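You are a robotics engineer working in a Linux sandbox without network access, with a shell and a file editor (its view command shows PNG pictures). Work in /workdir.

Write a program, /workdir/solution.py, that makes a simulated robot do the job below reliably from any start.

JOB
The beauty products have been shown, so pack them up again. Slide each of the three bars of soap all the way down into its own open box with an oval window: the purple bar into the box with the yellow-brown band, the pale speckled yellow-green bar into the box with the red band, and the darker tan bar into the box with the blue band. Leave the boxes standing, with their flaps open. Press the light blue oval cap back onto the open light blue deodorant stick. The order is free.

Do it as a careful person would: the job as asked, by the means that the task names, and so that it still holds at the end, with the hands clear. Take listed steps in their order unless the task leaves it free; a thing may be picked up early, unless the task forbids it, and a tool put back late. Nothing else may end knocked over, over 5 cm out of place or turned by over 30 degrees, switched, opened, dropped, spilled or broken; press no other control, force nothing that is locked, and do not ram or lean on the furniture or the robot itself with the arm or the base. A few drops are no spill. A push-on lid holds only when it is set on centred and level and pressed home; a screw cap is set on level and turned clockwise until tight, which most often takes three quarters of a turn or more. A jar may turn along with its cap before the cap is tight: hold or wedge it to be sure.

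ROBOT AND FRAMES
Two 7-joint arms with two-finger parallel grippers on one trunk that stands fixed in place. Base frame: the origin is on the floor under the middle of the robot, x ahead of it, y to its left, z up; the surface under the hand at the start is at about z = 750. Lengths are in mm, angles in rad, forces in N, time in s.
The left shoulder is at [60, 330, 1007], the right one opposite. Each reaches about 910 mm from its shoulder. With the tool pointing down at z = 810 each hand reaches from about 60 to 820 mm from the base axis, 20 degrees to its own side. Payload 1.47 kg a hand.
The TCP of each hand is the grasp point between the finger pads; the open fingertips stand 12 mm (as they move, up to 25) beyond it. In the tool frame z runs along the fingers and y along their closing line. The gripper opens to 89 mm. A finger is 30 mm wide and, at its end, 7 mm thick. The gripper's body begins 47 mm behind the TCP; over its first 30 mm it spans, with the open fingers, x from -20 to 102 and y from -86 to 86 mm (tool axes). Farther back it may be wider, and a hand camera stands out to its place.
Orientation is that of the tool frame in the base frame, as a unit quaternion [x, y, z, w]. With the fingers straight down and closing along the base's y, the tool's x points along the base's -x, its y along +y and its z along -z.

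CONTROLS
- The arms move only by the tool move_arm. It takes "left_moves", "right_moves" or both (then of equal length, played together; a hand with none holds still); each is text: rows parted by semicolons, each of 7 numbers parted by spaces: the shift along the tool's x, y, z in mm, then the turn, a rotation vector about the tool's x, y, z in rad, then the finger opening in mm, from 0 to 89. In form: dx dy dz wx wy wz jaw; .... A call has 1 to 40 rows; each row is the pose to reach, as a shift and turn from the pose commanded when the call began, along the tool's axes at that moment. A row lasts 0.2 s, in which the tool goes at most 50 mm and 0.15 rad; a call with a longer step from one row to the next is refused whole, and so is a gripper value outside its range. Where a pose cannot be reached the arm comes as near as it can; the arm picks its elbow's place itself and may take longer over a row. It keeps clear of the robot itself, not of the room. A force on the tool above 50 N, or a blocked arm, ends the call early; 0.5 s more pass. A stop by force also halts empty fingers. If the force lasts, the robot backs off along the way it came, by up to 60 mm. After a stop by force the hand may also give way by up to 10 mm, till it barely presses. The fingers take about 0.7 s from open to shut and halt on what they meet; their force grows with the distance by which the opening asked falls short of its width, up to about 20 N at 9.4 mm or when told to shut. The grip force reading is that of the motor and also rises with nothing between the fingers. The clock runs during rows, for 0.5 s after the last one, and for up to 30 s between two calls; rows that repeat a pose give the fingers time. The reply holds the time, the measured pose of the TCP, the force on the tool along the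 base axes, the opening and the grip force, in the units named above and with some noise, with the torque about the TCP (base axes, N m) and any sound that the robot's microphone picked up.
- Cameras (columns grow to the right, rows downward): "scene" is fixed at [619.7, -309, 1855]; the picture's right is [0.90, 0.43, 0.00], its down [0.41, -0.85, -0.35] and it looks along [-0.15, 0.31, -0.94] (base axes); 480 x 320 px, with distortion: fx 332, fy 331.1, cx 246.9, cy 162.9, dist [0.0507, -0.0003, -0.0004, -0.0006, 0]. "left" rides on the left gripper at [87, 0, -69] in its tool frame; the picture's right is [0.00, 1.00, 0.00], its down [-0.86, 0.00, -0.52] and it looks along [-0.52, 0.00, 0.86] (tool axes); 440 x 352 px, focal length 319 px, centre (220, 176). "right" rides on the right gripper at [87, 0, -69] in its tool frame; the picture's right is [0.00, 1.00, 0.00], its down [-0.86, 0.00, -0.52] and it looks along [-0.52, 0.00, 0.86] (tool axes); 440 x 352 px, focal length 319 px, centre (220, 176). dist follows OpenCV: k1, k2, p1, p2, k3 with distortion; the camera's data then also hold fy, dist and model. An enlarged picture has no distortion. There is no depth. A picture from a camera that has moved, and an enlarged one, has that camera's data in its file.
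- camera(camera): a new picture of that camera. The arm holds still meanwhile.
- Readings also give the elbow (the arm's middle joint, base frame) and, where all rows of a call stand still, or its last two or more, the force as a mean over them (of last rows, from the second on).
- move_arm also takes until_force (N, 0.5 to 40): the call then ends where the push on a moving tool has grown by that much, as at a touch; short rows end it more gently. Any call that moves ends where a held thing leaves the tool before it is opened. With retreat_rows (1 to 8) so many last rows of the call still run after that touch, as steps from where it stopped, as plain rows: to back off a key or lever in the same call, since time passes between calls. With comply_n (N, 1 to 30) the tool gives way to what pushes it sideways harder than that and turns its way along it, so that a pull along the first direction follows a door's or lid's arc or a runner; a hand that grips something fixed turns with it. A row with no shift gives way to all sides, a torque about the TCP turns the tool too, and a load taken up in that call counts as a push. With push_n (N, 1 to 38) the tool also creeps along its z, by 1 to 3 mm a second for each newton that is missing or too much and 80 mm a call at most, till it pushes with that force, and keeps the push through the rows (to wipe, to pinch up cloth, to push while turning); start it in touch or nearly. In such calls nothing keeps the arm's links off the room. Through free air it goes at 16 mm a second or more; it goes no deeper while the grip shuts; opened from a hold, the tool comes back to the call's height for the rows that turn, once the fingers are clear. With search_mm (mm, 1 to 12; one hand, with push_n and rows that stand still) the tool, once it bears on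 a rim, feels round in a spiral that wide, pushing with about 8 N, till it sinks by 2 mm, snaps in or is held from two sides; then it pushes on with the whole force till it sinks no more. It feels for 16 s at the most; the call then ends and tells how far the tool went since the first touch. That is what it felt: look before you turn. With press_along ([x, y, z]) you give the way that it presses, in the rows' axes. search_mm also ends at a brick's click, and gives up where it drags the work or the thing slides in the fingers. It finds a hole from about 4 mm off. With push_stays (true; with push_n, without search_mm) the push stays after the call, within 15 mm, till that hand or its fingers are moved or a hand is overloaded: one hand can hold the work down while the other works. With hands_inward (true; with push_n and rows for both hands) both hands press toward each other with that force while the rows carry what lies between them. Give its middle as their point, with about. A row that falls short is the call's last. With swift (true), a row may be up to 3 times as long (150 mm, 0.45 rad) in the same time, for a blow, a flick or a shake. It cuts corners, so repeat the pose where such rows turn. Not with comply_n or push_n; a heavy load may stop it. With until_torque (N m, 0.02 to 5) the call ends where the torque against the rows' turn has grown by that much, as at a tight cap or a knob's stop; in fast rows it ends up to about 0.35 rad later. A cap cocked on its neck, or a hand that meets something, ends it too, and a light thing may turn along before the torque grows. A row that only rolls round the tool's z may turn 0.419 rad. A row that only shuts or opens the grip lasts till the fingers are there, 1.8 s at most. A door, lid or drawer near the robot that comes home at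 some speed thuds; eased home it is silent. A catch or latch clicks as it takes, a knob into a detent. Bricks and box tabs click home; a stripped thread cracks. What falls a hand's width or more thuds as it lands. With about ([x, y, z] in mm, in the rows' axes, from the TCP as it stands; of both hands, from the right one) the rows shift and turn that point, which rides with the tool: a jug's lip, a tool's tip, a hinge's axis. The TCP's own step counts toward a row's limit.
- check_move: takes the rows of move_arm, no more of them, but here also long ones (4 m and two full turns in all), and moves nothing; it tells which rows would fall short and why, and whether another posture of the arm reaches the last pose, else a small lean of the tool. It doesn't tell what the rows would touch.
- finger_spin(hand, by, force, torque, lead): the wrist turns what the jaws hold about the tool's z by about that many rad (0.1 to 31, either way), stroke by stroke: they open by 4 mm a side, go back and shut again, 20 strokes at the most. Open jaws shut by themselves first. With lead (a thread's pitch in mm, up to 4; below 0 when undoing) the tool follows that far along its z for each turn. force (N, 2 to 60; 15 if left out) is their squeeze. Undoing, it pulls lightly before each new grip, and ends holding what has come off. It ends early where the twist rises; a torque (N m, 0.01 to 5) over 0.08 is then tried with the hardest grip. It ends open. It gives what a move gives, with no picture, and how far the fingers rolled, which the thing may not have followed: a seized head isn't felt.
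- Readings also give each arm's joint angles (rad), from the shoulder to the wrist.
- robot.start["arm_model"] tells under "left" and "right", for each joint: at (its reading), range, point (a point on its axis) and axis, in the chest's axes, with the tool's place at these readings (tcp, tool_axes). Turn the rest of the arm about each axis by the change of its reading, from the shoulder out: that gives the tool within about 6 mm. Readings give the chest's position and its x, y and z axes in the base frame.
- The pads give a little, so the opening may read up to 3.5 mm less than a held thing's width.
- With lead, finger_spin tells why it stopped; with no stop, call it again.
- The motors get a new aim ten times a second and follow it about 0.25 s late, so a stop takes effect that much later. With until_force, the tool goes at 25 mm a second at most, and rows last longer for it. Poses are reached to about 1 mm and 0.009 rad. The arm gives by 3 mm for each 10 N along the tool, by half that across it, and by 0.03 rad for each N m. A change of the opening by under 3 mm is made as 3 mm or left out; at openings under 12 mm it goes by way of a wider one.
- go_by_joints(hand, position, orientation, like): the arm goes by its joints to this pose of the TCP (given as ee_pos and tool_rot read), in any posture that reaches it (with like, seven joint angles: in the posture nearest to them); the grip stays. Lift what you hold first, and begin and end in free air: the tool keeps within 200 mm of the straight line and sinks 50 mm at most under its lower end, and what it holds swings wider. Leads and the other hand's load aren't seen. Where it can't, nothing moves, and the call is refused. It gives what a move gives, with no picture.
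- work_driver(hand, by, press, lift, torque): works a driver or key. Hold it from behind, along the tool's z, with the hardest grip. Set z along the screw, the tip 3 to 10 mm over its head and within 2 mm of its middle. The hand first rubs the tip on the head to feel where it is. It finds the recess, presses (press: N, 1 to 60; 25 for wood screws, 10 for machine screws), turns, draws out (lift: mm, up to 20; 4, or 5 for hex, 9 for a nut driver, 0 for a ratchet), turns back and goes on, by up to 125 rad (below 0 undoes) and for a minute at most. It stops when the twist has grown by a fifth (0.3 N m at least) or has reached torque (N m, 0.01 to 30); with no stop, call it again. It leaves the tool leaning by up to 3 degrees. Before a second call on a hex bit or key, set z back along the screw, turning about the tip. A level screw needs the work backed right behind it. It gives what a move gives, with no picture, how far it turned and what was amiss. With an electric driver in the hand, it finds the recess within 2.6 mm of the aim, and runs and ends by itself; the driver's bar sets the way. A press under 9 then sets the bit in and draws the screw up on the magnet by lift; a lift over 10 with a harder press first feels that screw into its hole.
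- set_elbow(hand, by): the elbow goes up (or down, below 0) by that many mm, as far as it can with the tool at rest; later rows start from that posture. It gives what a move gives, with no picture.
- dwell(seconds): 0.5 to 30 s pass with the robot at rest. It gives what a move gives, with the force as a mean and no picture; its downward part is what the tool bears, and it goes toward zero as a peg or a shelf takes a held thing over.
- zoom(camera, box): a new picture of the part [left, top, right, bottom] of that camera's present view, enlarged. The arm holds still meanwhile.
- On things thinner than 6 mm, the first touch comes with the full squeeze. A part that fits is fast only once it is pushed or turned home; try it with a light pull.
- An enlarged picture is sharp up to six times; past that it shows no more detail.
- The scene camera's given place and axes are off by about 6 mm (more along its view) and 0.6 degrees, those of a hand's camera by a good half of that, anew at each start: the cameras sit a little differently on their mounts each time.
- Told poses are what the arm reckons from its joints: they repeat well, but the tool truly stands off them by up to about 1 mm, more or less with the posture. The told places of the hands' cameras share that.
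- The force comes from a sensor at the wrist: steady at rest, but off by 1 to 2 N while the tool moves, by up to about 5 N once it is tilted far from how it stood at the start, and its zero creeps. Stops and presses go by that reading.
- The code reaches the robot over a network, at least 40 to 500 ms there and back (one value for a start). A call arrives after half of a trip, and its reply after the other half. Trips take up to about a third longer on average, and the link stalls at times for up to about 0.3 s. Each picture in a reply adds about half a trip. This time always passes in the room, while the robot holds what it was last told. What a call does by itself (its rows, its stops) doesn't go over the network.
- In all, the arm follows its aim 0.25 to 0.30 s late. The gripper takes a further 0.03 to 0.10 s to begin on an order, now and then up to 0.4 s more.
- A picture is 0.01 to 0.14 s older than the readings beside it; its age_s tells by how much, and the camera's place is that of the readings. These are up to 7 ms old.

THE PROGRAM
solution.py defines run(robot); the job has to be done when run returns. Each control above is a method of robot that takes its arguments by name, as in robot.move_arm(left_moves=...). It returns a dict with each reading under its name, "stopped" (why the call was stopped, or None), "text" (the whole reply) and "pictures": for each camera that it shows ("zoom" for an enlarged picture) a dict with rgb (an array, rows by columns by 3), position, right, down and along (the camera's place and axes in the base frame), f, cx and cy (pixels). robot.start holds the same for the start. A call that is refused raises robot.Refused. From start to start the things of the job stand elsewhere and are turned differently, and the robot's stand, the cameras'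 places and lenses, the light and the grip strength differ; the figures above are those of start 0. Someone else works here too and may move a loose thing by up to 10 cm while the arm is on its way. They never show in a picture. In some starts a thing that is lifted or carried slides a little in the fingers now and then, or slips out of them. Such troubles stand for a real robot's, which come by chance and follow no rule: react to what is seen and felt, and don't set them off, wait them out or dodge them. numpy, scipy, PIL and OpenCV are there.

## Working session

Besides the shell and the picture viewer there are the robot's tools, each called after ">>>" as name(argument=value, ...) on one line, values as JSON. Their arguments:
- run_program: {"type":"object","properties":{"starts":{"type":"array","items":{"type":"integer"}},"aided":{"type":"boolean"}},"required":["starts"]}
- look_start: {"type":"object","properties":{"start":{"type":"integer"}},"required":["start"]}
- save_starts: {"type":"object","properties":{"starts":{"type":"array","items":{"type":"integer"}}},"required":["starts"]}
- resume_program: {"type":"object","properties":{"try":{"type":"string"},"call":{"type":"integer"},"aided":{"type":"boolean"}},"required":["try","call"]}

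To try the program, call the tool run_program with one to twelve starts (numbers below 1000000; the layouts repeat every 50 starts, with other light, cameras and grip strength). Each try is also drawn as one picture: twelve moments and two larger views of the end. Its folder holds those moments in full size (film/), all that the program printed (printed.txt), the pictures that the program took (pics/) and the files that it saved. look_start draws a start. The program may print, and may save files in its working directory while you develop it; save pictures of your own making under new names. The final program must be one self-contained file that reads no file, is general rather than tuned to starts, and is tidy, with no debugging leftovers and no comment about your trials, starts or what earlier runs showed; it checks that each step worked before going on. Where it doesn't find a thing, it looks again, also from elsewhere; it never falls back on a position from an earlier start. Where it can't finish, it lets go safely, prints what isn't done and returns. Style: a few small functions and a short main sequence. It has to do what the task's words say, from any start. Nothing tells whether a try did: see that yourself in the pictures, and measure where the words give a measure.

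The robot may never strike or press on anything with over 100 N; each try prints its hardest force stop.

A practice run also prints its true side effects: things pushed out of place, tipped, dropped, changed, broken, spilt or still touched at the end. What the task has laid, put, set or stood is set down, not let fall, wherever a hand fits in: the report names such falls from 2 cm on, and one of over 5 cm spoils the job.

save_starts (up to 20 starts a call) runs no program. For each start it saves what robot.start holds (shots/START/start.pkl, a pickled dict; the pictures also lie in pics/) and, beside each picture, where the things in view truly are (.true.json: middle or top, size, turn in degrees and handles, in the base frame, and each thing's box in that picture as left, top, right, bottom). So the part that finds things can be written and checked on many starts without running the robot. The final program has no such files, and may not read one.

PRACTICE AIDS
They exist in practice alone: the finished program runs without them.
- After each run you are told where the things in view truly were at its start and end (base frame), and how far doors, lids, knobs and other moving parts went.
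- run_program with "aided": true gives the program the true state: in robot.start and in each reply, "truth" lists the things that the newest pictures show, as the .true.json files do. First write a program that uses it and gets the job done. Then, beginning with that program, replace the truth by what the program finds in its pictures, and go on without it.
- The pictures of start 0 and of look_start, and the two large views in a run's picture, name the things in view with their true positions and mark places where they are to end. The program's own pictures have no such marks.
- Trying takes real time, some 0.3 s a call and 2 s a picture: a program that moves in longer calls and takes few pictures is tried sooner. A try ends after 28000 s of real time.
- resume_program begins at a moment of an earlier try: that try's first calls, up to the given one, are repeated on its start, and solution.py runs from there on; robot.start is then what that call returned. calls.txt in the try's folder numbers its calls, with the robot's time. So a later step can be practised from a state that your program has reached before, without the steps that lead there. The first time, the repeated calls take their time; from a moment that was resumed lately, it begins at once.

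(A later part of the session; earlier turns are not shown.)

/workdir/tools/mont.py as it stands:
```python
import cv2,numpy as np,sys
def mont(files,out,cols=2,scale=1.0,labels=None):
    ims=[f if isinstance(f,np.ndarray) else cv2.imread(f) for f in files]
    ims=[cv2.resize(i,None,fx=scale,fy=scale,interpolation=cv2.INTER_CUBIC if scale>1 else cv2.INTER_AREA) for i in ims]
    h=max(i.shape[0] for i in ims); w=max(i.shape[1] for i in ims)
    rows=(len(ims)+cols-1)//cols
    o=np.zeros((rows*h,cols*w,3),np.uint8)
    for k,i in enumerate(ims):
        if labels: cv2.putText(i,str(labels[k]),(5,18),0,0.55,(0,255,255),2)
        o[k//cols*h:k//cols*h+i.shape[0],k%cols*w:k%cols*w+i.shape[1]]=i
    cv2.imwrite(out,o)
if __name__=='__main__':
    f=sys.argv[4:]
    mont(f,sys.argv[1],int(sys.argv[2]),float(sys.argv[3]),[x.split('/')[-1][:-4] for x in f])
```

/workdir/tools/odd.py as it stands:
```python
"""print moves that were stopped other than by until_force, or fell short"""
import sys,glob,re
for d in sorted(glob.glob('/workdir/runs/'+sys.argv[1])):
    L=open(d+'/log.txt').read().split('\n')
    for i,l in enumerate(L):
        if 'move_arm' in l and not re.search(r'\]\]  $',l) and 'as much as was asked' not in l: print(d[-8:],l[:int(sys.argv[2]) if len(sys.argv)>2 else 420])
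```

View /workdir/runs/015_start218/film.png

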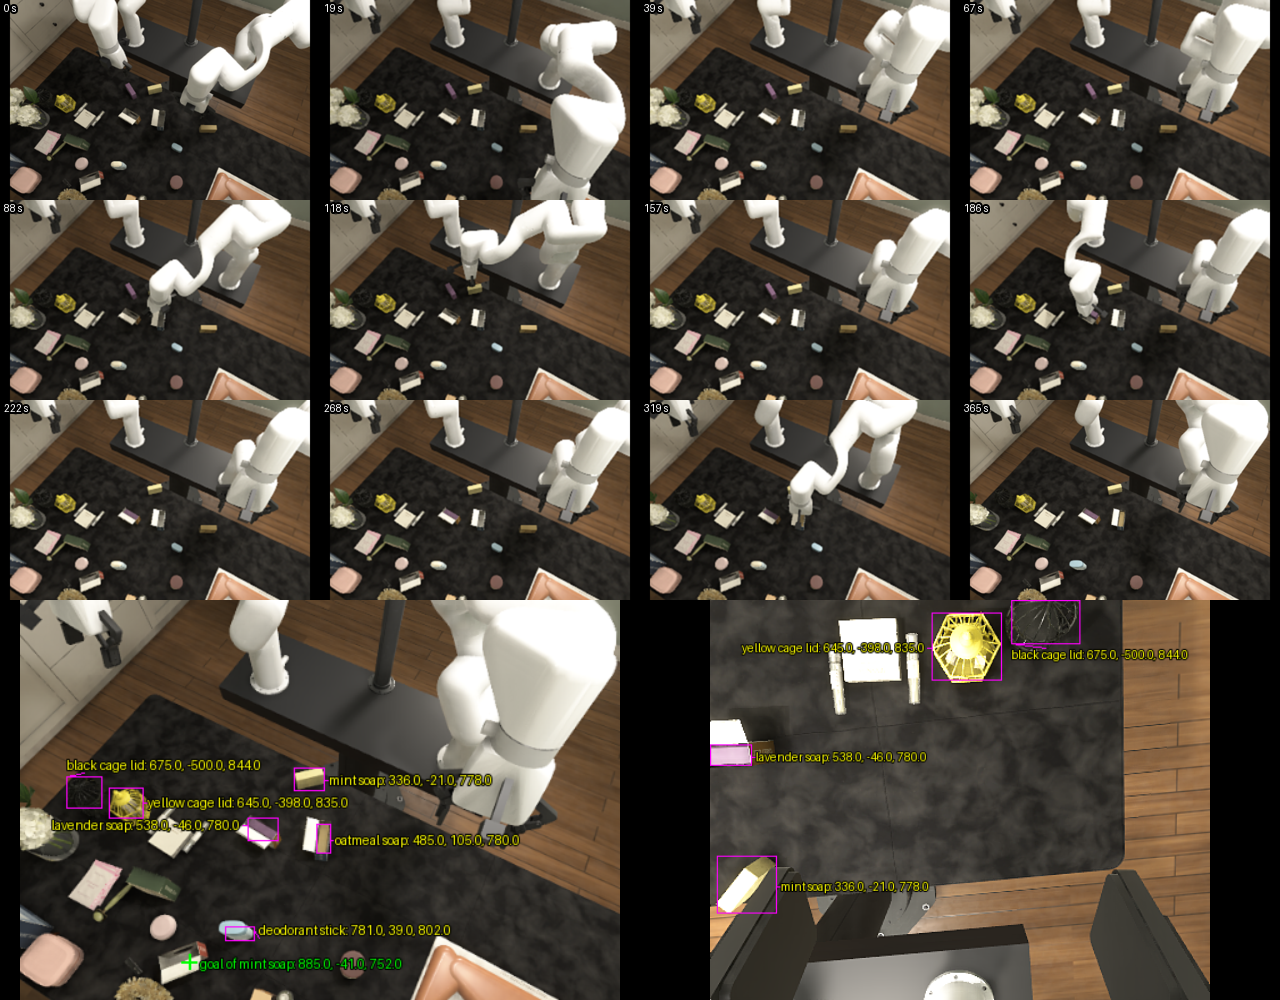

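```bash
cd /workdir
sed -i "s/and 'as much as was asked' not in l:/and 'as much as was asked' not in l and not re.search(r'\\\\]\\\\]  .(.left_mean|.stops so|.heard.: .snap)',l):/" tools/odd.py; python tools/odd.py '015_start218' 200
cd runs; for s in 100 241; do echo == $s; sed -n '/plan cap/,$p' 015_start$s/dbg.txt | grep -v -e inspect -e calib | cut -c1-215 | sed 's/cpu[0-9]* //; s/: the force on the tool.*//' | sed -n "$([ $s = 100 ] && echo 1,13p || echo 6,22p)"; done; echo == 235;  sed -n '/plan tan/,/plan cap/p' 015_start235/dbg.txt | cut -c1-190 | sed 's/cpu[0-9]* //; s/: the force on the tool.*//'
```

```text
start218 27 74.3 move_arm {'right_moves': '9 rows'} [[795.6, -230.8, 912.4], [0.4, -0.5, -0.5], 88.8, [-0.784, 1.339, 1.297, 1.328, -0.29, 0.689, -1.223]]  {'the right wrist leant on something, up to 9 N': ''}
== 100
122 t257 plan cap:lE45(0.5+4.1)
124 t261 locate l cap 1.00 seen 1.00 [-0.63 -0.92 -0.01 -0.   -0.    0.13]  vs deodorant cap [ 0.9 -0.5 -0.5] dyaw 0.2 tilt 0
126 t263 check l cap 1.00 seen 1.00 [-0.18 -0.15 -0.04 -0.    0.   -0.01]  vs deodorant cap [ 1.1 -0.6 -0.5] dyaw 0.1 tilt 0
131 t272 held 0.84 [-0.14 -0.56 -2.12 -0.07  0.02  0.05] (837.7 208.9 880.9 | 126.0 tilt 0.5)  vs deodorant cap [ 0.6  0.  -3.6] dyaw -0.0 tilt 1
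132 t272 locate l stick 1.00 seen 1.00 [-0.78  0.59 -0.01  0.    0.    0.14]  vs deodorant stick [ 0.2 -0.5 -0. ] dyaw 0.1 tilt 0
134 t274 held 0.91 [-0.16 -0.5  -1.96  0.01  0.02  0.06] (878.0 236.8 859.1 | 126.0 tilt 0.5)  vs deodorant cap [ 0.9 -0.1 -2.4] dyaw -0.0 tilt 1
136 t280 inside 1.8999999999999773 {'stopped': None, 'left_contact_force': [0.3, -1.1, 1.9], 'right_contact_force': [1.2, -1.5, -0.9]}
137 t284 press {'stopped': "stopped in row 15 (left hand)
141 t288 locate l stick 0.43 seen 1.00 [-0.27 -0.05  0.   -0.    0.   -0.22]  vs deodorant stick [ 0.4 -0.7  0. ] dyaw -0.1 tilt 0
== 241
130 t276 locate r cap 1.00 seen 1.00 [ 2.08 -0.52 -0.01  0.    0.   -0.45]  vs deodorant cap [ 0.5  1.1 -0.5] dyaw -0.5 tilt 0
132 t278 check r cap 1.00 seen 0.90 [-0.2   0.   -0.03  0.    0.   -0.  ]  vs deodorant cap [ 0.5  0.9 -0.5] dyaw -0.5 tilt 0
137 t287 held 0.93 [ 1.78  0.12 -4.83  0.02 -0.76 -0.05] (695.9 -50.9 879.0 | 78.1 tilt 0.8)  vs deodorant cap [ 0.8  2.9 -4.5] dyaw 0.1 tilt 0
137 t287 SLID
138 t287 locate r stick 1.00 seen 1.00 [ 1.3  -0.66 -0.   -0.   -0.    0.27]  vs deodorant stick [ 0.4  0.6 -0. ] dyaw 0.3 tilt 0
140 t289 held 0.93 [ 0.35  0.02 -0.11  0.03 -0.79 -0.05] (775.5 34.4 861.1 | 78.7 tilt 1.0)  vs deodorant cap [ 1.5  3.1 -4.4] dyaw -0.3 tilt 1
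142 t293 inside 21.39036733880141 {'stopped': "stopped in row 13 (right hand)
145 t297 held 0.93 [ 0.48 -0.   -0.54  0.02 -0.5  -0.03] (696.0 -52.9 883.1 | 78.0 tilt 0.2)  vs deodorant cap [ 1.   3.1 -5.4] dyaw -0.0 tilt 1
146 t297 locate r stick 1.00 seen 1.00 [-0.2  -0.21 -0.   -0.01 -0.   -0.08]  vs deodorant stick [ 0.6  0.4 -0. ] dyaw 0.2 tilt 0
148 t299 held 0.93 [ 0.41  0.02 -0.15  0.02 -0.72 -0.05] (775.4 32.8 860.5 | 78.0 tilt 0.4)  vs deodorant cap [ 1.5  2.7 -5. ] dyaw -0.0 tilt 1
150 t303 inside 21.590367338801457 {'stopped': "stopped in row 13 (right hand)
153 t307 held 0.93 [ 0.49 -0.   -0.34  0.02 -0.55 -0.04] (696.0 -52.6 883.0 | 78.2 tilt 0.3)  vs deodorant cap [ 1.1  2.3 -5.5] dyaw 0.2 tilt 1
154 t307 locate r stick 1.00 seen 1.00 [ 0.16  0.04 -0.   -0.01 -0.   -0.07]  vs deodorant stick [ 0.6  0.6 -0. ] dyaw 0.1 tilt 0
156 t309 held 0.93 [ 0.45  0.03  0.01  0.03 -0.8  -0.06] (774.9 33.1 861.5 | 78.2 tilt 0.6)  vs deodorant cap [ 0.9  3.  -5. ] dyaw 0.2 tilt 1
158 t313 inside 21.39036733880141 {'stopped': "stopped in row 13 (right hand)
161 t319 held 0.88 [ 0.12 -0.11  1.21  0.01 -0.79 -0.02] (312.1 -63.1 785.5 | 90.3 tilt 0.3)  vs deodorant cap [ 1.1  1.8 -4. ] dyaw 0.3 tilt 1
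165 t327 plan cap:rT55(0.4+0.7)
== 235
99 t205 plan tan:lT30(0.5+0.3)
102 t216 locate l tan soap 1.00 seen 1.00 [-1.07 -0.88  0.03  0.   -0.   -0.03]  vs oatmeal soap [ 0.2 -1.2 -0.1] dyaw 0.1 tilt 0
104 t218 check l tan soap 1.00 seen 1.00 [-0.31  0.09 -0.    0.   -0.    0.  ]  vs oatmeal soap [ 0.3 -1.5 -0.1] dyaw 0.1 tilt 0
109 t228 held 0.98 [ 0.61 -0.24 -0.36  0.04 -0.2   0.11] (666.9 404.0 881.7 | -96.3 tilt 0.2)  vs oatmeal soap [ 0.  -0.1 -1.4] dyaw -0.3 tilt 0
110 t228 locate l blue box 0.93 seen 0.99 [ 0.23 -0.43  0.03 -0.02 -0.    0.08]  vs oatmeal soap box [ 0.8 -0.7  0.4] dyaw -0.1 tilt 0
112 t230 held 0.78 [-0.66 -0.29 -5.74 -0.02  0.03 -0.05] (614.3 464.6 823.1 | -96.1 tilt 8.0)  vs oatmeal soap [-0.   0.7 -0.3] dyaw -0.1 tilt 10
112 t230 SLID
113 t230 check l blue box 1.00 seen 0.28 [ 0.38  1.12  0.    0.   -0.    0.17]  vs oatmeal soap box [-0.3 -0.2  0.4] dyaw 0.1 tilt 0
114 t234 inside 48.53995176324179 {'stopped': "stopped in row 14 (left hand)
117 t238 held 0.92 [ 1.11  0.02 -3.12  0.01  1.04  0.02] (667.3 404.1 880.0 | -96.1 tilt 1.6)  vs oatmeal soap [-0.9  0.4 -0.1] dyaw -0.1 tilt 3
118 t238 locate l blue box 0.94 seen 1.00 [-0.14  0.25  0.04 -0.02 -0.    0.19]  vs oatmeal soap box [ 0.5 -0.8  0.4] dyaw 0.1 tilt 0
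120 t240 held 0.87 [-0.36  0.01 -3.45 -0.   -0.02 -0.01] (613.3 464.0 825.7 | -96.1 tilt 8.1)  vs oatmeal soap [-0.3  2.1  0.3] dyaw -0.1 tilt 10
121 t240 check l blue box 1.00 seen 0.26 [ 0.34  0.91  0.    0.   -0.    0.14]  vs oatmeal soap box [-0.3 -0.4  0.4] dyaw 0.2 tilt 0
122 t242 inside 50.43995176324188 {'stopped': "stopped in row 8 (left hand)
125 t247 held 0.92 [ 4.38  0.04 -2.91  0.02 -1.51  0.04] (667.1 400.1 879.8 | -96.1 tilt 1.5)  vs oatmeal soap [-0.8  0.9 -0.3] dyaw -0.1 tilt 4
125 t247 SLID
126 t247 locate l blue box 0.93 seen 1.00 [-0.67 -0.07  0.05 -0.02 -0.   -0.27]  vs oatmeal soap box [ 0.5 -1.5  0.4] dyaw -0.2 tilt 0
128 t249 held 0.93 [-1.42 -0.06  0.2   0.03  1.16  0.09] (613.6 463.4 828.6 | -96.1 tilt 9.3)  vs oatmeal soap [-0.8  2.   1.2] dyaw -0.1 tilt 6
129 t249 check l blue box 1.00 seen 0.25 [ 0.96  0.98  0.    0.   -0.    0.04]  vs oatmeal soap box [-0.3 -0.5  0.4] dyaw -0.1 tilt 0
130 t253 inside 49.33997841273185 {'stopped': "stopped in row 17 (left hand)
132 t256 plan cap:lT15(0.5+0.4)
```

```bash
cd /workdir/runs; sed -n '/plan pur/,/plan tan/p' 015_start218/dbg.txt | cut -c1-170 | sed 's/cpu[0-9]* //' | sed -n '8,24p'; sed -n '104,109p' 015_start218/log.txt | cut -c1-210; python ../tools/mont.py /workdir/view/a.png 4 1 $(ls 015_start218/d07[0-9]*locate.jpg | head -2) 015_start235/d110_locate.jpg 015_start235/d112_held.jpg 015_start235/d113_check.jpg 015_start241/d137_held.jpg 015_start100/d141_locate.jpg 015_start100/d131_held.jpg; ls 015_start212/film | tail -3
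```

```text
67 t176 check r yellow-brown box 0.89 seen 0.51 [-0.64  0.22  0.    0.   -0.01 -0.14]  vs lavender soap box [-0.1 -0.6  0.4] dyaw -0.5 tilt 0
69 t189 inside -0.8103971064626876 {'stopped': None, 'left_contact_force': [0.1, 0.0, 0.2], 'right_contact_force': [0.2, -0.2, -0.9]}
73 t194 locate r yellow-brown box 0.46 seen 1.00 [ 0.62  0.18 -0.16  0.   -0.   -0.63]  vs lavender soap box [0.8 0.1 0.2] dyaw -1.0 tilt 0
76 t197 locate r yellow-brown box 0.48 seen 1.00 [-1.03 -0.73 -0.18  0.    0.   -0.25]  vs lavender soap box [0.9 0.1 0.2] dyaw -0.9 tilt 0
79 t200 locate r yellow-brown box 0.47 seen 1.00 [-0.95 -0.59 -0.19  0.    0.   -0.21]  vs lavender soap box [ 1.  -0.   0.2] dyaw -0.9 tilt 0
101 t251 inspect l thing 0 0.04 seen 0.71 [  31.34   21.61   -0.05    2.42    1.33 -104.41]  vs oatmeal soap box [31.4  2.2  0.3] dyaw 74.8 tilt 0
103 t254 inspect l thing 0 0.99 seen 1.00 [-2.31 -4.63 -0.32 -0.15  0.    2.76]  vs lavender soap box [-0.2  0.3  0. ] dyaw -0.1 tilt 0
105 t259 inspect l thing 0 0.92 seen 1.00 [ 0.07 -0.06 -0.09  0.06  0.04 -0.03]  vs lavender soap box [-0.4  0.2  0.3] dyaw -0.1 tilt 0
105 t259 calibrate left [-0.25 -0.15 -0.87 -0.15 -0.2  -0.11]
105 t259 found yellow-brown box 0.12  vs lavender soap box [-0.4  0.2  0.4] dyaw -0.1 tilt 0
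107 t272 plan tan:lT0(0.1+0.0)
104 258.8 move_arm {'left_moves': '15 rows'} [[532.5, -61.5, 913.0], [0.4, 0.2, 0.1], 88.8, [-0.096, 0.915, 1.21, 1.421, -0.806, 1.363, -1.148]]  
105 None zoom {'camera': 'left', 'box': [55, 61, 353, 299]}   {'1.48 times; it has an f, cx and cy of its own': ''}
106 267.9 move_arm {'left_moves': '21 rows'} [[487.3, 373.4, 1219.4], [0.0, -0.3, -0.1], 88.8, [-2.03, 0.607, 2.395, 1.754, -0.56, 1.518, 0.428]]  
107 271.5 move_arm {'right_moves': '13 rows'} [[858.0, -363.8, 942.3], [-0.1, 6.4, 31.2], 89.6, [-2.756, -0.901, 2.662, 1.271, 1.789, 0.049, -1.445]]  
108 278.7 move_arm {'right_moves': '13 rows'} [[491.5, -396.8, 1192.6], [0.8, -0.8, 0.0], 88.8, [-1.283, -0.552, 0.726, 1.829, 0.559, 1.454, -0.471]]  
109 285.0 move_arm {'left_moves': '12 rows'} [[409.3, 337.2, 905.7], [0.0, 0.2, 0.1], 46.1, [-1.827, 0.942, 1.984, 2.484, -0.876, 1.302, -0.398]]  
09_303s.png
10_359s.png
11_418s.png
```

View /workdir/view/a.png

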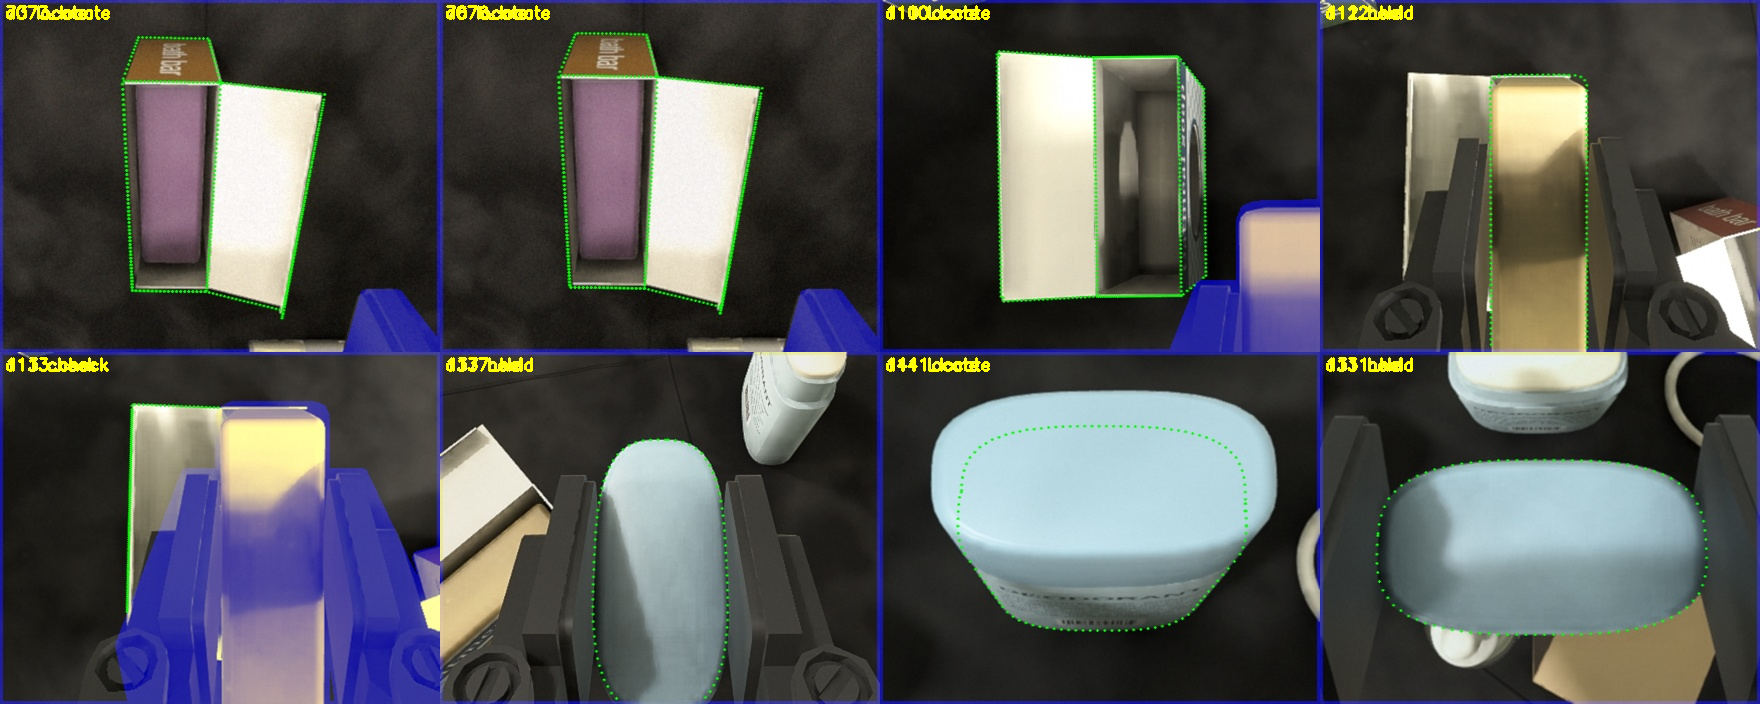

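```bash
cd /workdir && ls && wc -l src/*.py
```

```text
pics
runs
shots
solution.py
src
start0
tools
view
   91 src/10_head.py
   74 src/20_shapes.py
  205 src/30_vision.py
  172 src/40_arm.py
  176 src/50_scene.py
  106 src/60_plan.py
  147 src/70_act.py
  971 total
```

```bash
cd /workdir && cat src/10_head.py src/20_shapes.py src/30_vision.py
```

```text
"""Put three bars of soap into their boxes and press the cap onto the deodorant stick.

Things are found by fitting their outlines to the pictures of the hand cameras.
Poses are 4 x 4 matrices; a thing's origin is the middle of its foot. Units: mm, rad.
"""
from collections import namedtuple
from copy import copy
from dataclasses import dataclass
from functools import cache, cached_property
from itertools import product

import cv2
import numpy as np
from scipy import ndimage
from scipy.optimize import least_squares, linear_sum_assignment
from scipy.spatial import Delaunay, cKDTree
from scipy.spatial.transform import Rotation

TABLE = 750.0
UP = np.array([0.0, 0.0, 1.0])


class Trouble(Exception):
    """A step did not work; the message says which."""


class Dropped(Trouble):
    """The named thing has left the fingers."""


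def DEBUG(*args):
    pass


# ---------------------------------------------------------------- geometry

def wrap(angle):
    return (angle + np.pi) % (2 * np.pi) - np.pi


def level(angle):
    return np.array([np.cos(angle), np.sin(angle), 0.0])


def frame(shift=(0, 0, 0), turn=(0, 0, 0)):
    pose = np.eye(4)
    pose[:3, :3], pose[:3, 3] = Rotation.from_rotvec(turn).as_matrix(), shift
    return pose


def standing(x, y, yaw, z=TABLE):
    return frame((x, y, z), UP * yaw)


def raised(pose, by):
    return frame(UP * by) @ pose


def turned(pose, turn, about):
    """That pose, turned about a point; turn and point are in its own axes."""
    return pose @ frame(about, turn) @ frame(-np.asarray(about))


def apply(pose, points):
    return points @ pose[:3, :3].T + pose[:3, 3]


def offset(start, end):
    """Shift and rotation vector that lead from one pose to another, in the axes of the first."""
    step = np.linalg.inv(start) @ end
    return np.r_[step[:3, 3], Rotation.from_matrix(step[:3, :3]).as_rotvec()]


def yaw_of(pose):
    return np.arctan2(pose[1, 0], pose[0, 0])


def apart(a, b):
    return np.linalg.norm(a[:2, 3] - b[:2, 3])


def block(xs, ys, zs):
    return np.stack(np.meshgrid(xs, ys, zs, indexing="ij"), axis=-1).reshape(-1, 3).astype(float)


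def filling(corners, step):
    """Points that fill the block round the corners."""
    spans = zip(corners.min(axis=0), corners.max(axis=0))
    return block(*[np.linspace(low, high, int((high - low) / step) + 2) for low, high in spans])


# ---------------------------------------------------------------- the things

@dataclass(eq=False)
class Shape:
    kind: str
    size: tuple    # length, thickness and height as it stands
    layers: list   # convex parts as corner points; a layer hides those after it

    @property
    def top(self):
        """The middle of its bright upper face; that of a box is its flap."""
        return np.array([0, 30.0, 72.0]) if self.kind == "box" else UP * self.size[2]

    @property
    def parts(self):
        return [part for layer in self.layers for part in layer]

    @cached_property
    def points(self):
        return np.vstack([filling(part, 6) for part in self.parts])


def ovals(*sections):
    """A stack of rounded ovals, each given as length, thickness and height."""
    ring = np.array([level(a)[:2] for a in np.arange(48) * np.pi / 24])
    ring /= np.linalg.norm(ring, 3, axis=1, keepdims=True)
    return np.vstack([np.c_[ring * (length / 2, thick / 2), np.full(48, z)] for length, thick, z in sections])


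def soap_shape(length, thick=24.6, height=55.8, radius=2.5):
    ball = np.delete(block(*[(-1, 0, 1)] * 3), 13, axis=0)
    ball *= radius / np.linalg.norm(ball, axis=1, keepdims=True)
    core = block(*[(radius - side / 2, side / 2 - radius) for side in (length, thick, height)])
    corners = np.vstack([corner + ball[(ball * corner >= 0).all(axis=1)] for corner in core])
    return Shape("soap", (length, thick, height), [[corners + UP * height / 2]])


def box_shape(length, thick=30.9, height=66.7):
    """An open box; its flap stands out on the +y side and ends in a tab that points up."""
    ends, sides = np.array([-length / 2, length / 2]), (-thick / 2, thick / 2)
    fold = block(ends, [thick / 2 + 30], [height + 10.3])
    flap = np.vstack([block(ends, [thick / 2], [height]), fold])
    tab = np.vstack([fold, fold + (0, -2.3, 6.7)]) * (1 - 5 / length, 1, 1)
    rim, body = block(ends, sides, [height]), block(ends, sides, (0, height))
    return Shape("box", (length, thick, height), [[flap, tab], [rim], [body]])


CAP = Shape("cap", (56.3, 28.6, 33.0), [[ovals((56.3, 28.6, 0), (56.3, 28.6, 30.8), (55, 27.3, 32.3), (52, 24.2, 33))]])
STICK = Shape("stick", (56.0, 28.1, 104.0), [[ovals((56, 28.1, 0), (56, 28.1, 78.9)),
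                                             ovals((50, 25, 78.9), (50, 25, 96.5), (45.2, 22.6, 100.3), (25, 10, 104))]])

# Each thing's shape, and how much redder than the cloth it looks.
THINGS = {
    "yellow-brown box": (box_shape(87.7), 0.15), "red box": (box_shape(85.2), 0.42), "blue box": (box_shape(87.7), -0.15),
    "stick": (STICK, 0.0),
    "purple soap": (soap_shape(80.1), 0.25), "speckled soap": (soap_shape(77.8), -0.04), "tan soap": (soap_shape(80.1), 0.03),
    "cap": (CAP, 0.0),
}
JOBS = {"purple soap": "yellow-brown box", "speckled soap": "red box", "tan soap": "blue box", "cap": "stick"}
RIM = TABLE + 66.7
SEAT = {"box": 2.0, "stick": 79.0}   # how high the foot of a soap or of the cap is when it is home


@dataclass(eq=False)
class Thing:
    name: str
    shape: Shape
    pose: np.ndarray

    @property
    def parts(self):
        return [apply(self.pose, part) for part in self.shape.parts]


# ---------------------------------------------------------------- outlines in pictures

class View:
    """A picture from an arm's camera, whose axes are x right, y down and z along the view."""

    def __init__(self, arm, told, rgb=np.zeros((352, 440, 1)), focal=319.0, centre=(220, 176)):
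        self.arm, self.told, self.rgb, self.focal, self.centre = arm, told, np.float32(rgb), focal, np.array(centre) - 0.5
        self.open = np.pad(np.ones(np.subtract(rgb.shape[:2], 6), np.uint8), 3)

    @property
    def pose(self):
        return self.told @ self.arm.camera_error

    def project(self, points):
        local = (points - self.pose[:3, 3]) @ self.pose[:3, :3]
        return self.focal * local[..., :2] / np.maximum(local[..., 2:], 1.0) + self.centre

    def scale(self, point):
        """Pixels for each mm at that point."""
        return self.focal / max((point - self.pose[:3, 3]) @ self.pose[:3, 2], 1.0)

    def shows(self, pixels):
        return sample(self.open, pixels) > 0

    def without(self, hidden):
        """This view without what the given convex parts hide."""
        view = copy(self)
        view.open = self.open.copy()
        for part in hidden:
            if ((part - view.pose[:3, 3]) @ view.pose[:3, 2]).min() > 10:
                hull = cv2.convexHull(view.project(part).round().astype(np.int32))
                cv2.fillConvexPoly(view.open, hull, 0)
                cv2.polylines(view.open, [hull], True, 0, 9)
        return view

    @cached_property
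    def edges(self):
        """How steeply the brightness changes to the right and downward, relative to itself."""
        grey = cv2.GaussianBlur(np.log(self.rgb.mean(axis=2) + 30), (0, 0), 1.2)
        return np.dstack([cv2.Sobel(grey, cv2.CV_32F, *way, scale=1 / 8) for way in ((1, 0), (0, 1))])

    @cached_property
    def cloth(self):
        """Where the picture shows the dark, colourless table cloth."""
        rgb = cv2.GaussianBlur(self.rgb, (0, 0), 1.5)
        light = rgb.max(axis=2)
        dark = light < np.percentile(light, 30)
        tint = rgb / (light[..., None] + 10)
        tint -= np.median(tint[dark], axis=0)
        return np.uint8((light < 2 * np.median(light[dark]) + 30) & (np.ptp(tint, axis=2) < 0.15))


def sample(image, pixels):
    grid = np.float32(pixels).reshape(-1, pixels.shape[-2], 2)
    values = cv2.remap(image, grid, None, cv2.INTER_LINEAR, borderMode=cv2.BORDER_REPLICATE)
    return values.reshape(pixels.shape[:-1] + image.shape[2:])


def outline(shape, pose, view, spacing=2.0):
    """Points on the visible outline of a shape, the outline's normals in the picture, and the share seen."""
    points, normals, walls = [], [], []
    spacing *= view.scale(pose[:3, 3])
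    for layer in shape.layers:
        traced = []
        for part in layer:
            part = apply(pose, part)
            part = part[cv2.convexHull(np.float32(view.project(part)), returnPoints=False).ravel()]
            ring = np.vstack([part, part[0]])
            pixels = view.project(ring)
            step = np.diff(pixels, axis=0)
            length = np.hypot(*step.T) + 1e-9
            normal = step[:, ::-1] * (1, -1) / length[:, None]
            along = np.interp(np.arange(0, length.sum(), spacing), np.r_[0, length.cumsum()], np.arange(len(ring)))
            i, t = along.astype(int) % len(part), (along % 1)[:, None]
            traced.append((ring[i] * (1 - t) + ring[i + 1] * t, normal[i]))
            walls.append((normal, (normal * pixels[1:]).sum(axis=1)))
        for spots, normal in traced:
            beside = view.project(spots) + normal
            free = np.all([(beside @ way.T > bound).any(axis=1) for way, bound in walls], axis=0)
            points.append(spots[free])
            normals.append(normal[free])
    points, normals = np.vstack(points), np.vstack(normals)
    seen = view.shows(view.project(points))
    return points[seen], normals[seen], seen.mean()


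def nearest_edges(view, pixels, normals, reach):
    """How far along each normal the best edge lies, in pixels, and how clear it is, from 0 to 1."""
    steps = np.arange(-np.ceil(reach) - 1.5, np.ceil(reach) + 1.6, 0.5)
    spots = pixels[:, None] + steps[:, None] * normals[:, None]
    colours = sum(sample(view.rgb, spots + k * normals[:, None, ::-1] * (1, -1)) for k in (-1, 0, 1)) / 3
    slope = np.sqrt(((colours[:, 4:] - colours[:, :-4]) ** 2).mean(axis=2))
    contrast = slope / (colours[:, 2:-2].mean(axis=2) + 30)
    peak = (slope[:, 1:-1] >= slope[:, :-2]) & (slope[:, 1:-1] >= slope[:, 2:])
    darker = colours[:, 5:-1].sum(axis=2) < colours[:, 1:-5].sum(axis=2)
    merit = peak * np.sqrt(contrast[:, 1:-1]) * np.exp(-0.5 * (steps[3:-3] / reach) ** 2) * np.where(darker, 1, 0.6)
    row, best = np.arange(len(pixels)), merit.argmax(axis=1) + 1
    left, middle, right = (slope[row, best + k] for k in (-1, 0, 1))
    shift = steps[best + 2] + 0.25 * np.clip((left - right) / (left - 2 * middle + right - 1e-6), -1, 1)
    return shift, peak.any(axis=1) * np.clip(contrast[row, best] / 0.2 - 0.3, 0, 1)


# How far a pose may give in a fit: three shifts and three turns.
FREE = (20, 20, 20, 0.1, 0.1, 0.5)
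LOOSELY_ON_TABLE = (50, 50, 1.5, 0.004, 0.004, 1.0)
ON_TABLE = (50, 50, 0.1, 0.001, 0.001, 1.0)
NEARLY_FIXED = (1, 1, 0.1, 0.001, 0.001, 0.01)
IN_FINGERS = (5, 1, 5, 0.003, 0.05, 0.005)
WIDE, NARROW = (6, 4, 3, 2, 1.5, 1, 1), (2, 1.5, 1.5, 1, 1)   # how far each round of a fit looks for edges
Fit = namedtuple("Fit", "support pose")


def fit(shape, start, view, slack=ON_TABLE, reaches=WIDE, pivot=None):
    """Pull a pose onto the edges in a view. The support is the share of its outline that ends on edges."""
    pivot = raised(frame(start[:3, 3]), shape.size[2]) if pivot is None else pivot
    prior, state, pose = 1 / np.square(slack), np.zeros(6), start
    for reach in reaches:
        points, normals, _ = outline(shape, pose, view)
        if len(points) < 12:
            return Fit(0.0, start)
        scale = view.scale(pose[:3, 3])
        shift, clear = nearest_edges(view, view.project(points), normals, max(reach * scale, 1.5))
        local = apply(np.linalg.inv(view.pose), points)
        push = np.c_[normals, -(normals * local[:, :2]).sum(axis=1) / local[:, 2]] * view.focal / local[:, 2:]
        push = push @ view.pose[:3, :3].T @ pivot[:3, :3]
        slopes = np.c_[push, np.cross(apply(np.linalg.inv(pivot), points) - state[:3], push)]
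        weight = clear / (1 + (shift / max(0.5 * reach * scale, 0.7)) ** 2) / max(scale, 1) ** 2
        state += np.linalg.solve(np.diag(prior) + slopes.T @ (slopes * weight[:, None]),
                                 slopes.T @ (weight * shift) - prior * state)
        pose = pivot @ frame(state[:3], state[3:]) @ np.linalg.inv(pivot) @ start
    return Fit(np.mean(np.sqrt(clear) * (np.abs(shift) < max(0.8 * scale, 0.9))), pose)


def best(fits):
    return max(fits, key=lambda found: found.support, default=Fit(0.0, None))


# ---------------------------------------------------------------- searching the table

GRID = block(np.arange(120, 1080, 4), np.arange(-780, 780, 4), [TABLE]).reshape(240, -1, 3)


def edge_merit(shape, pose, view, shifts):
    """How much of the outline lies on edges, for each shift of the pose."""
    points, normals, seen = outline(shape, pose, view, 6.0)
    if seen < 0.3:
        return np.zeros(len(shifts))
    slope = (sample(view.edges, view.project(points + shifts[:, None])) * normals).sum(axis=2)
    return np.minimum(np.abs(slope) / 0.15, 1).mean(axis=1) * min(seen + 0.3, 1)


def candidates(shape, view, count=4):
    """The best fits of a standing shape anywhere in a view: its top is a bright patch beside a darker one."""
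    spots = GRID + UP * shape.top[2]
    pixels = view.project(spots)
    light = sample(view.rgb.max(axis=2), pixels)
    patch = ndimage.minimum_filter(light, 3) > 1.4 * ndimage.minimum_filter(light, 11) + 30
    spots = spots[patch & view.shows(pixels)]
    cells, found, picks = spots[:, 0] // 120 * 100 + spots[:, 1] // 120, [], []
    yaws = np.arange(0, 2 * np.pi if shape.kind == "box" else np.pi, np.pi / 15)
    for near in (spots[cells == cell] for cell in np.unique(cells)):
        middle = near.mean(axis=0)
        poses = [frame(middle, UP * yaw) @ frame(-shape.top) for yaw in yaws]
        merits = np.array([edge_merit(shape, pose, view, near - middle) for pose in poses])
        found += [(merit.max(), shift, poses[merit.argmax()]) for merit, shift in zip(merits.T, near - middle)]
    for _, shift, pose in sorted(found, key=lambda item: -item[0])[:500]:
        if len(picks) < count and all(apart(frame(shift) @ pose, other) > 15 for other in picks):
            picks.append(frame(shift) @ pose)
    return [fit(shape, pose, view, LOOSELY_ON_TABLE) for pose in picks]


def clutter(views):
    """Points that fill whatever stands on the cloth: the room that no view sees through."""
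    def votes(points):
        pixels = [view.project(points) for view in views]
        return np.sum([[view.shows(at) & (sample(view.cloth, at) == wanted) for wanted in (0, 1)]
                       for view, at in zip(views, pixels)], axis=0)

    solid, clear = votes(GRID)
    labels = ndimage.label(ndimage.binary_opening(clear > solid, iterations=4))[0]
    cloth = np.argwhere(labels == np.bincount(labels[labels > 0]).argmax())
    table = cv2.fillConvexPoly(np.zeros(labels.shape, np.uint8), cv2.convexHull(cloth[:, ::-1].copy()), 1)
    feet, points = ndimage.binary_opening((table > 0) & (2 * solid > clear), iterations=1), []
    for z in range(4, 125, 8):
        solid, clear = votes(GRID + UP * z)
        points.append(GRID[feet & (solid > 3 * clear)] + UP * z)
    return np.vstack(points)


def redness(shape, pose, view):
    """How much redder than the cloth some points of a soap are, or those of a box's end walls and band."""
    eye, points = apply(np.linalg.inv(pose), view.pose[:3, 3]), filling(shape.parts[-1], 6) * 0.8 + UP * 5
    if shape.kind == "box":
        length, thick, height = shape.size
        end = block([np.sign(eye[0]) * length / 2], np.arange(-12, 13, 3), np.arange(8, 60, 3))
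        band = block(np.arange(-40, 41, 2), [-thick / 2], height - np.array([4, 8]))
        points = np.vstack([end[:len(end) * int(abs(eye[0]) > length / 2 + 20)], band[:len(band) * int(eye[1] < -40)]])
    if not len(points):
        return []
    pixels = view.project(apply(pose, points))
    rgb = sample(view.rgb, pixels)
    rgb = rgb[view.shows(pixels) & (rgb.max(axis=1) < 245)]
    return list(np.log((rgb + 1) / np.mean(view.rgb[view.cloth > 0] + 1, axis=0)) @ (1, -1.2, 0.2))
```

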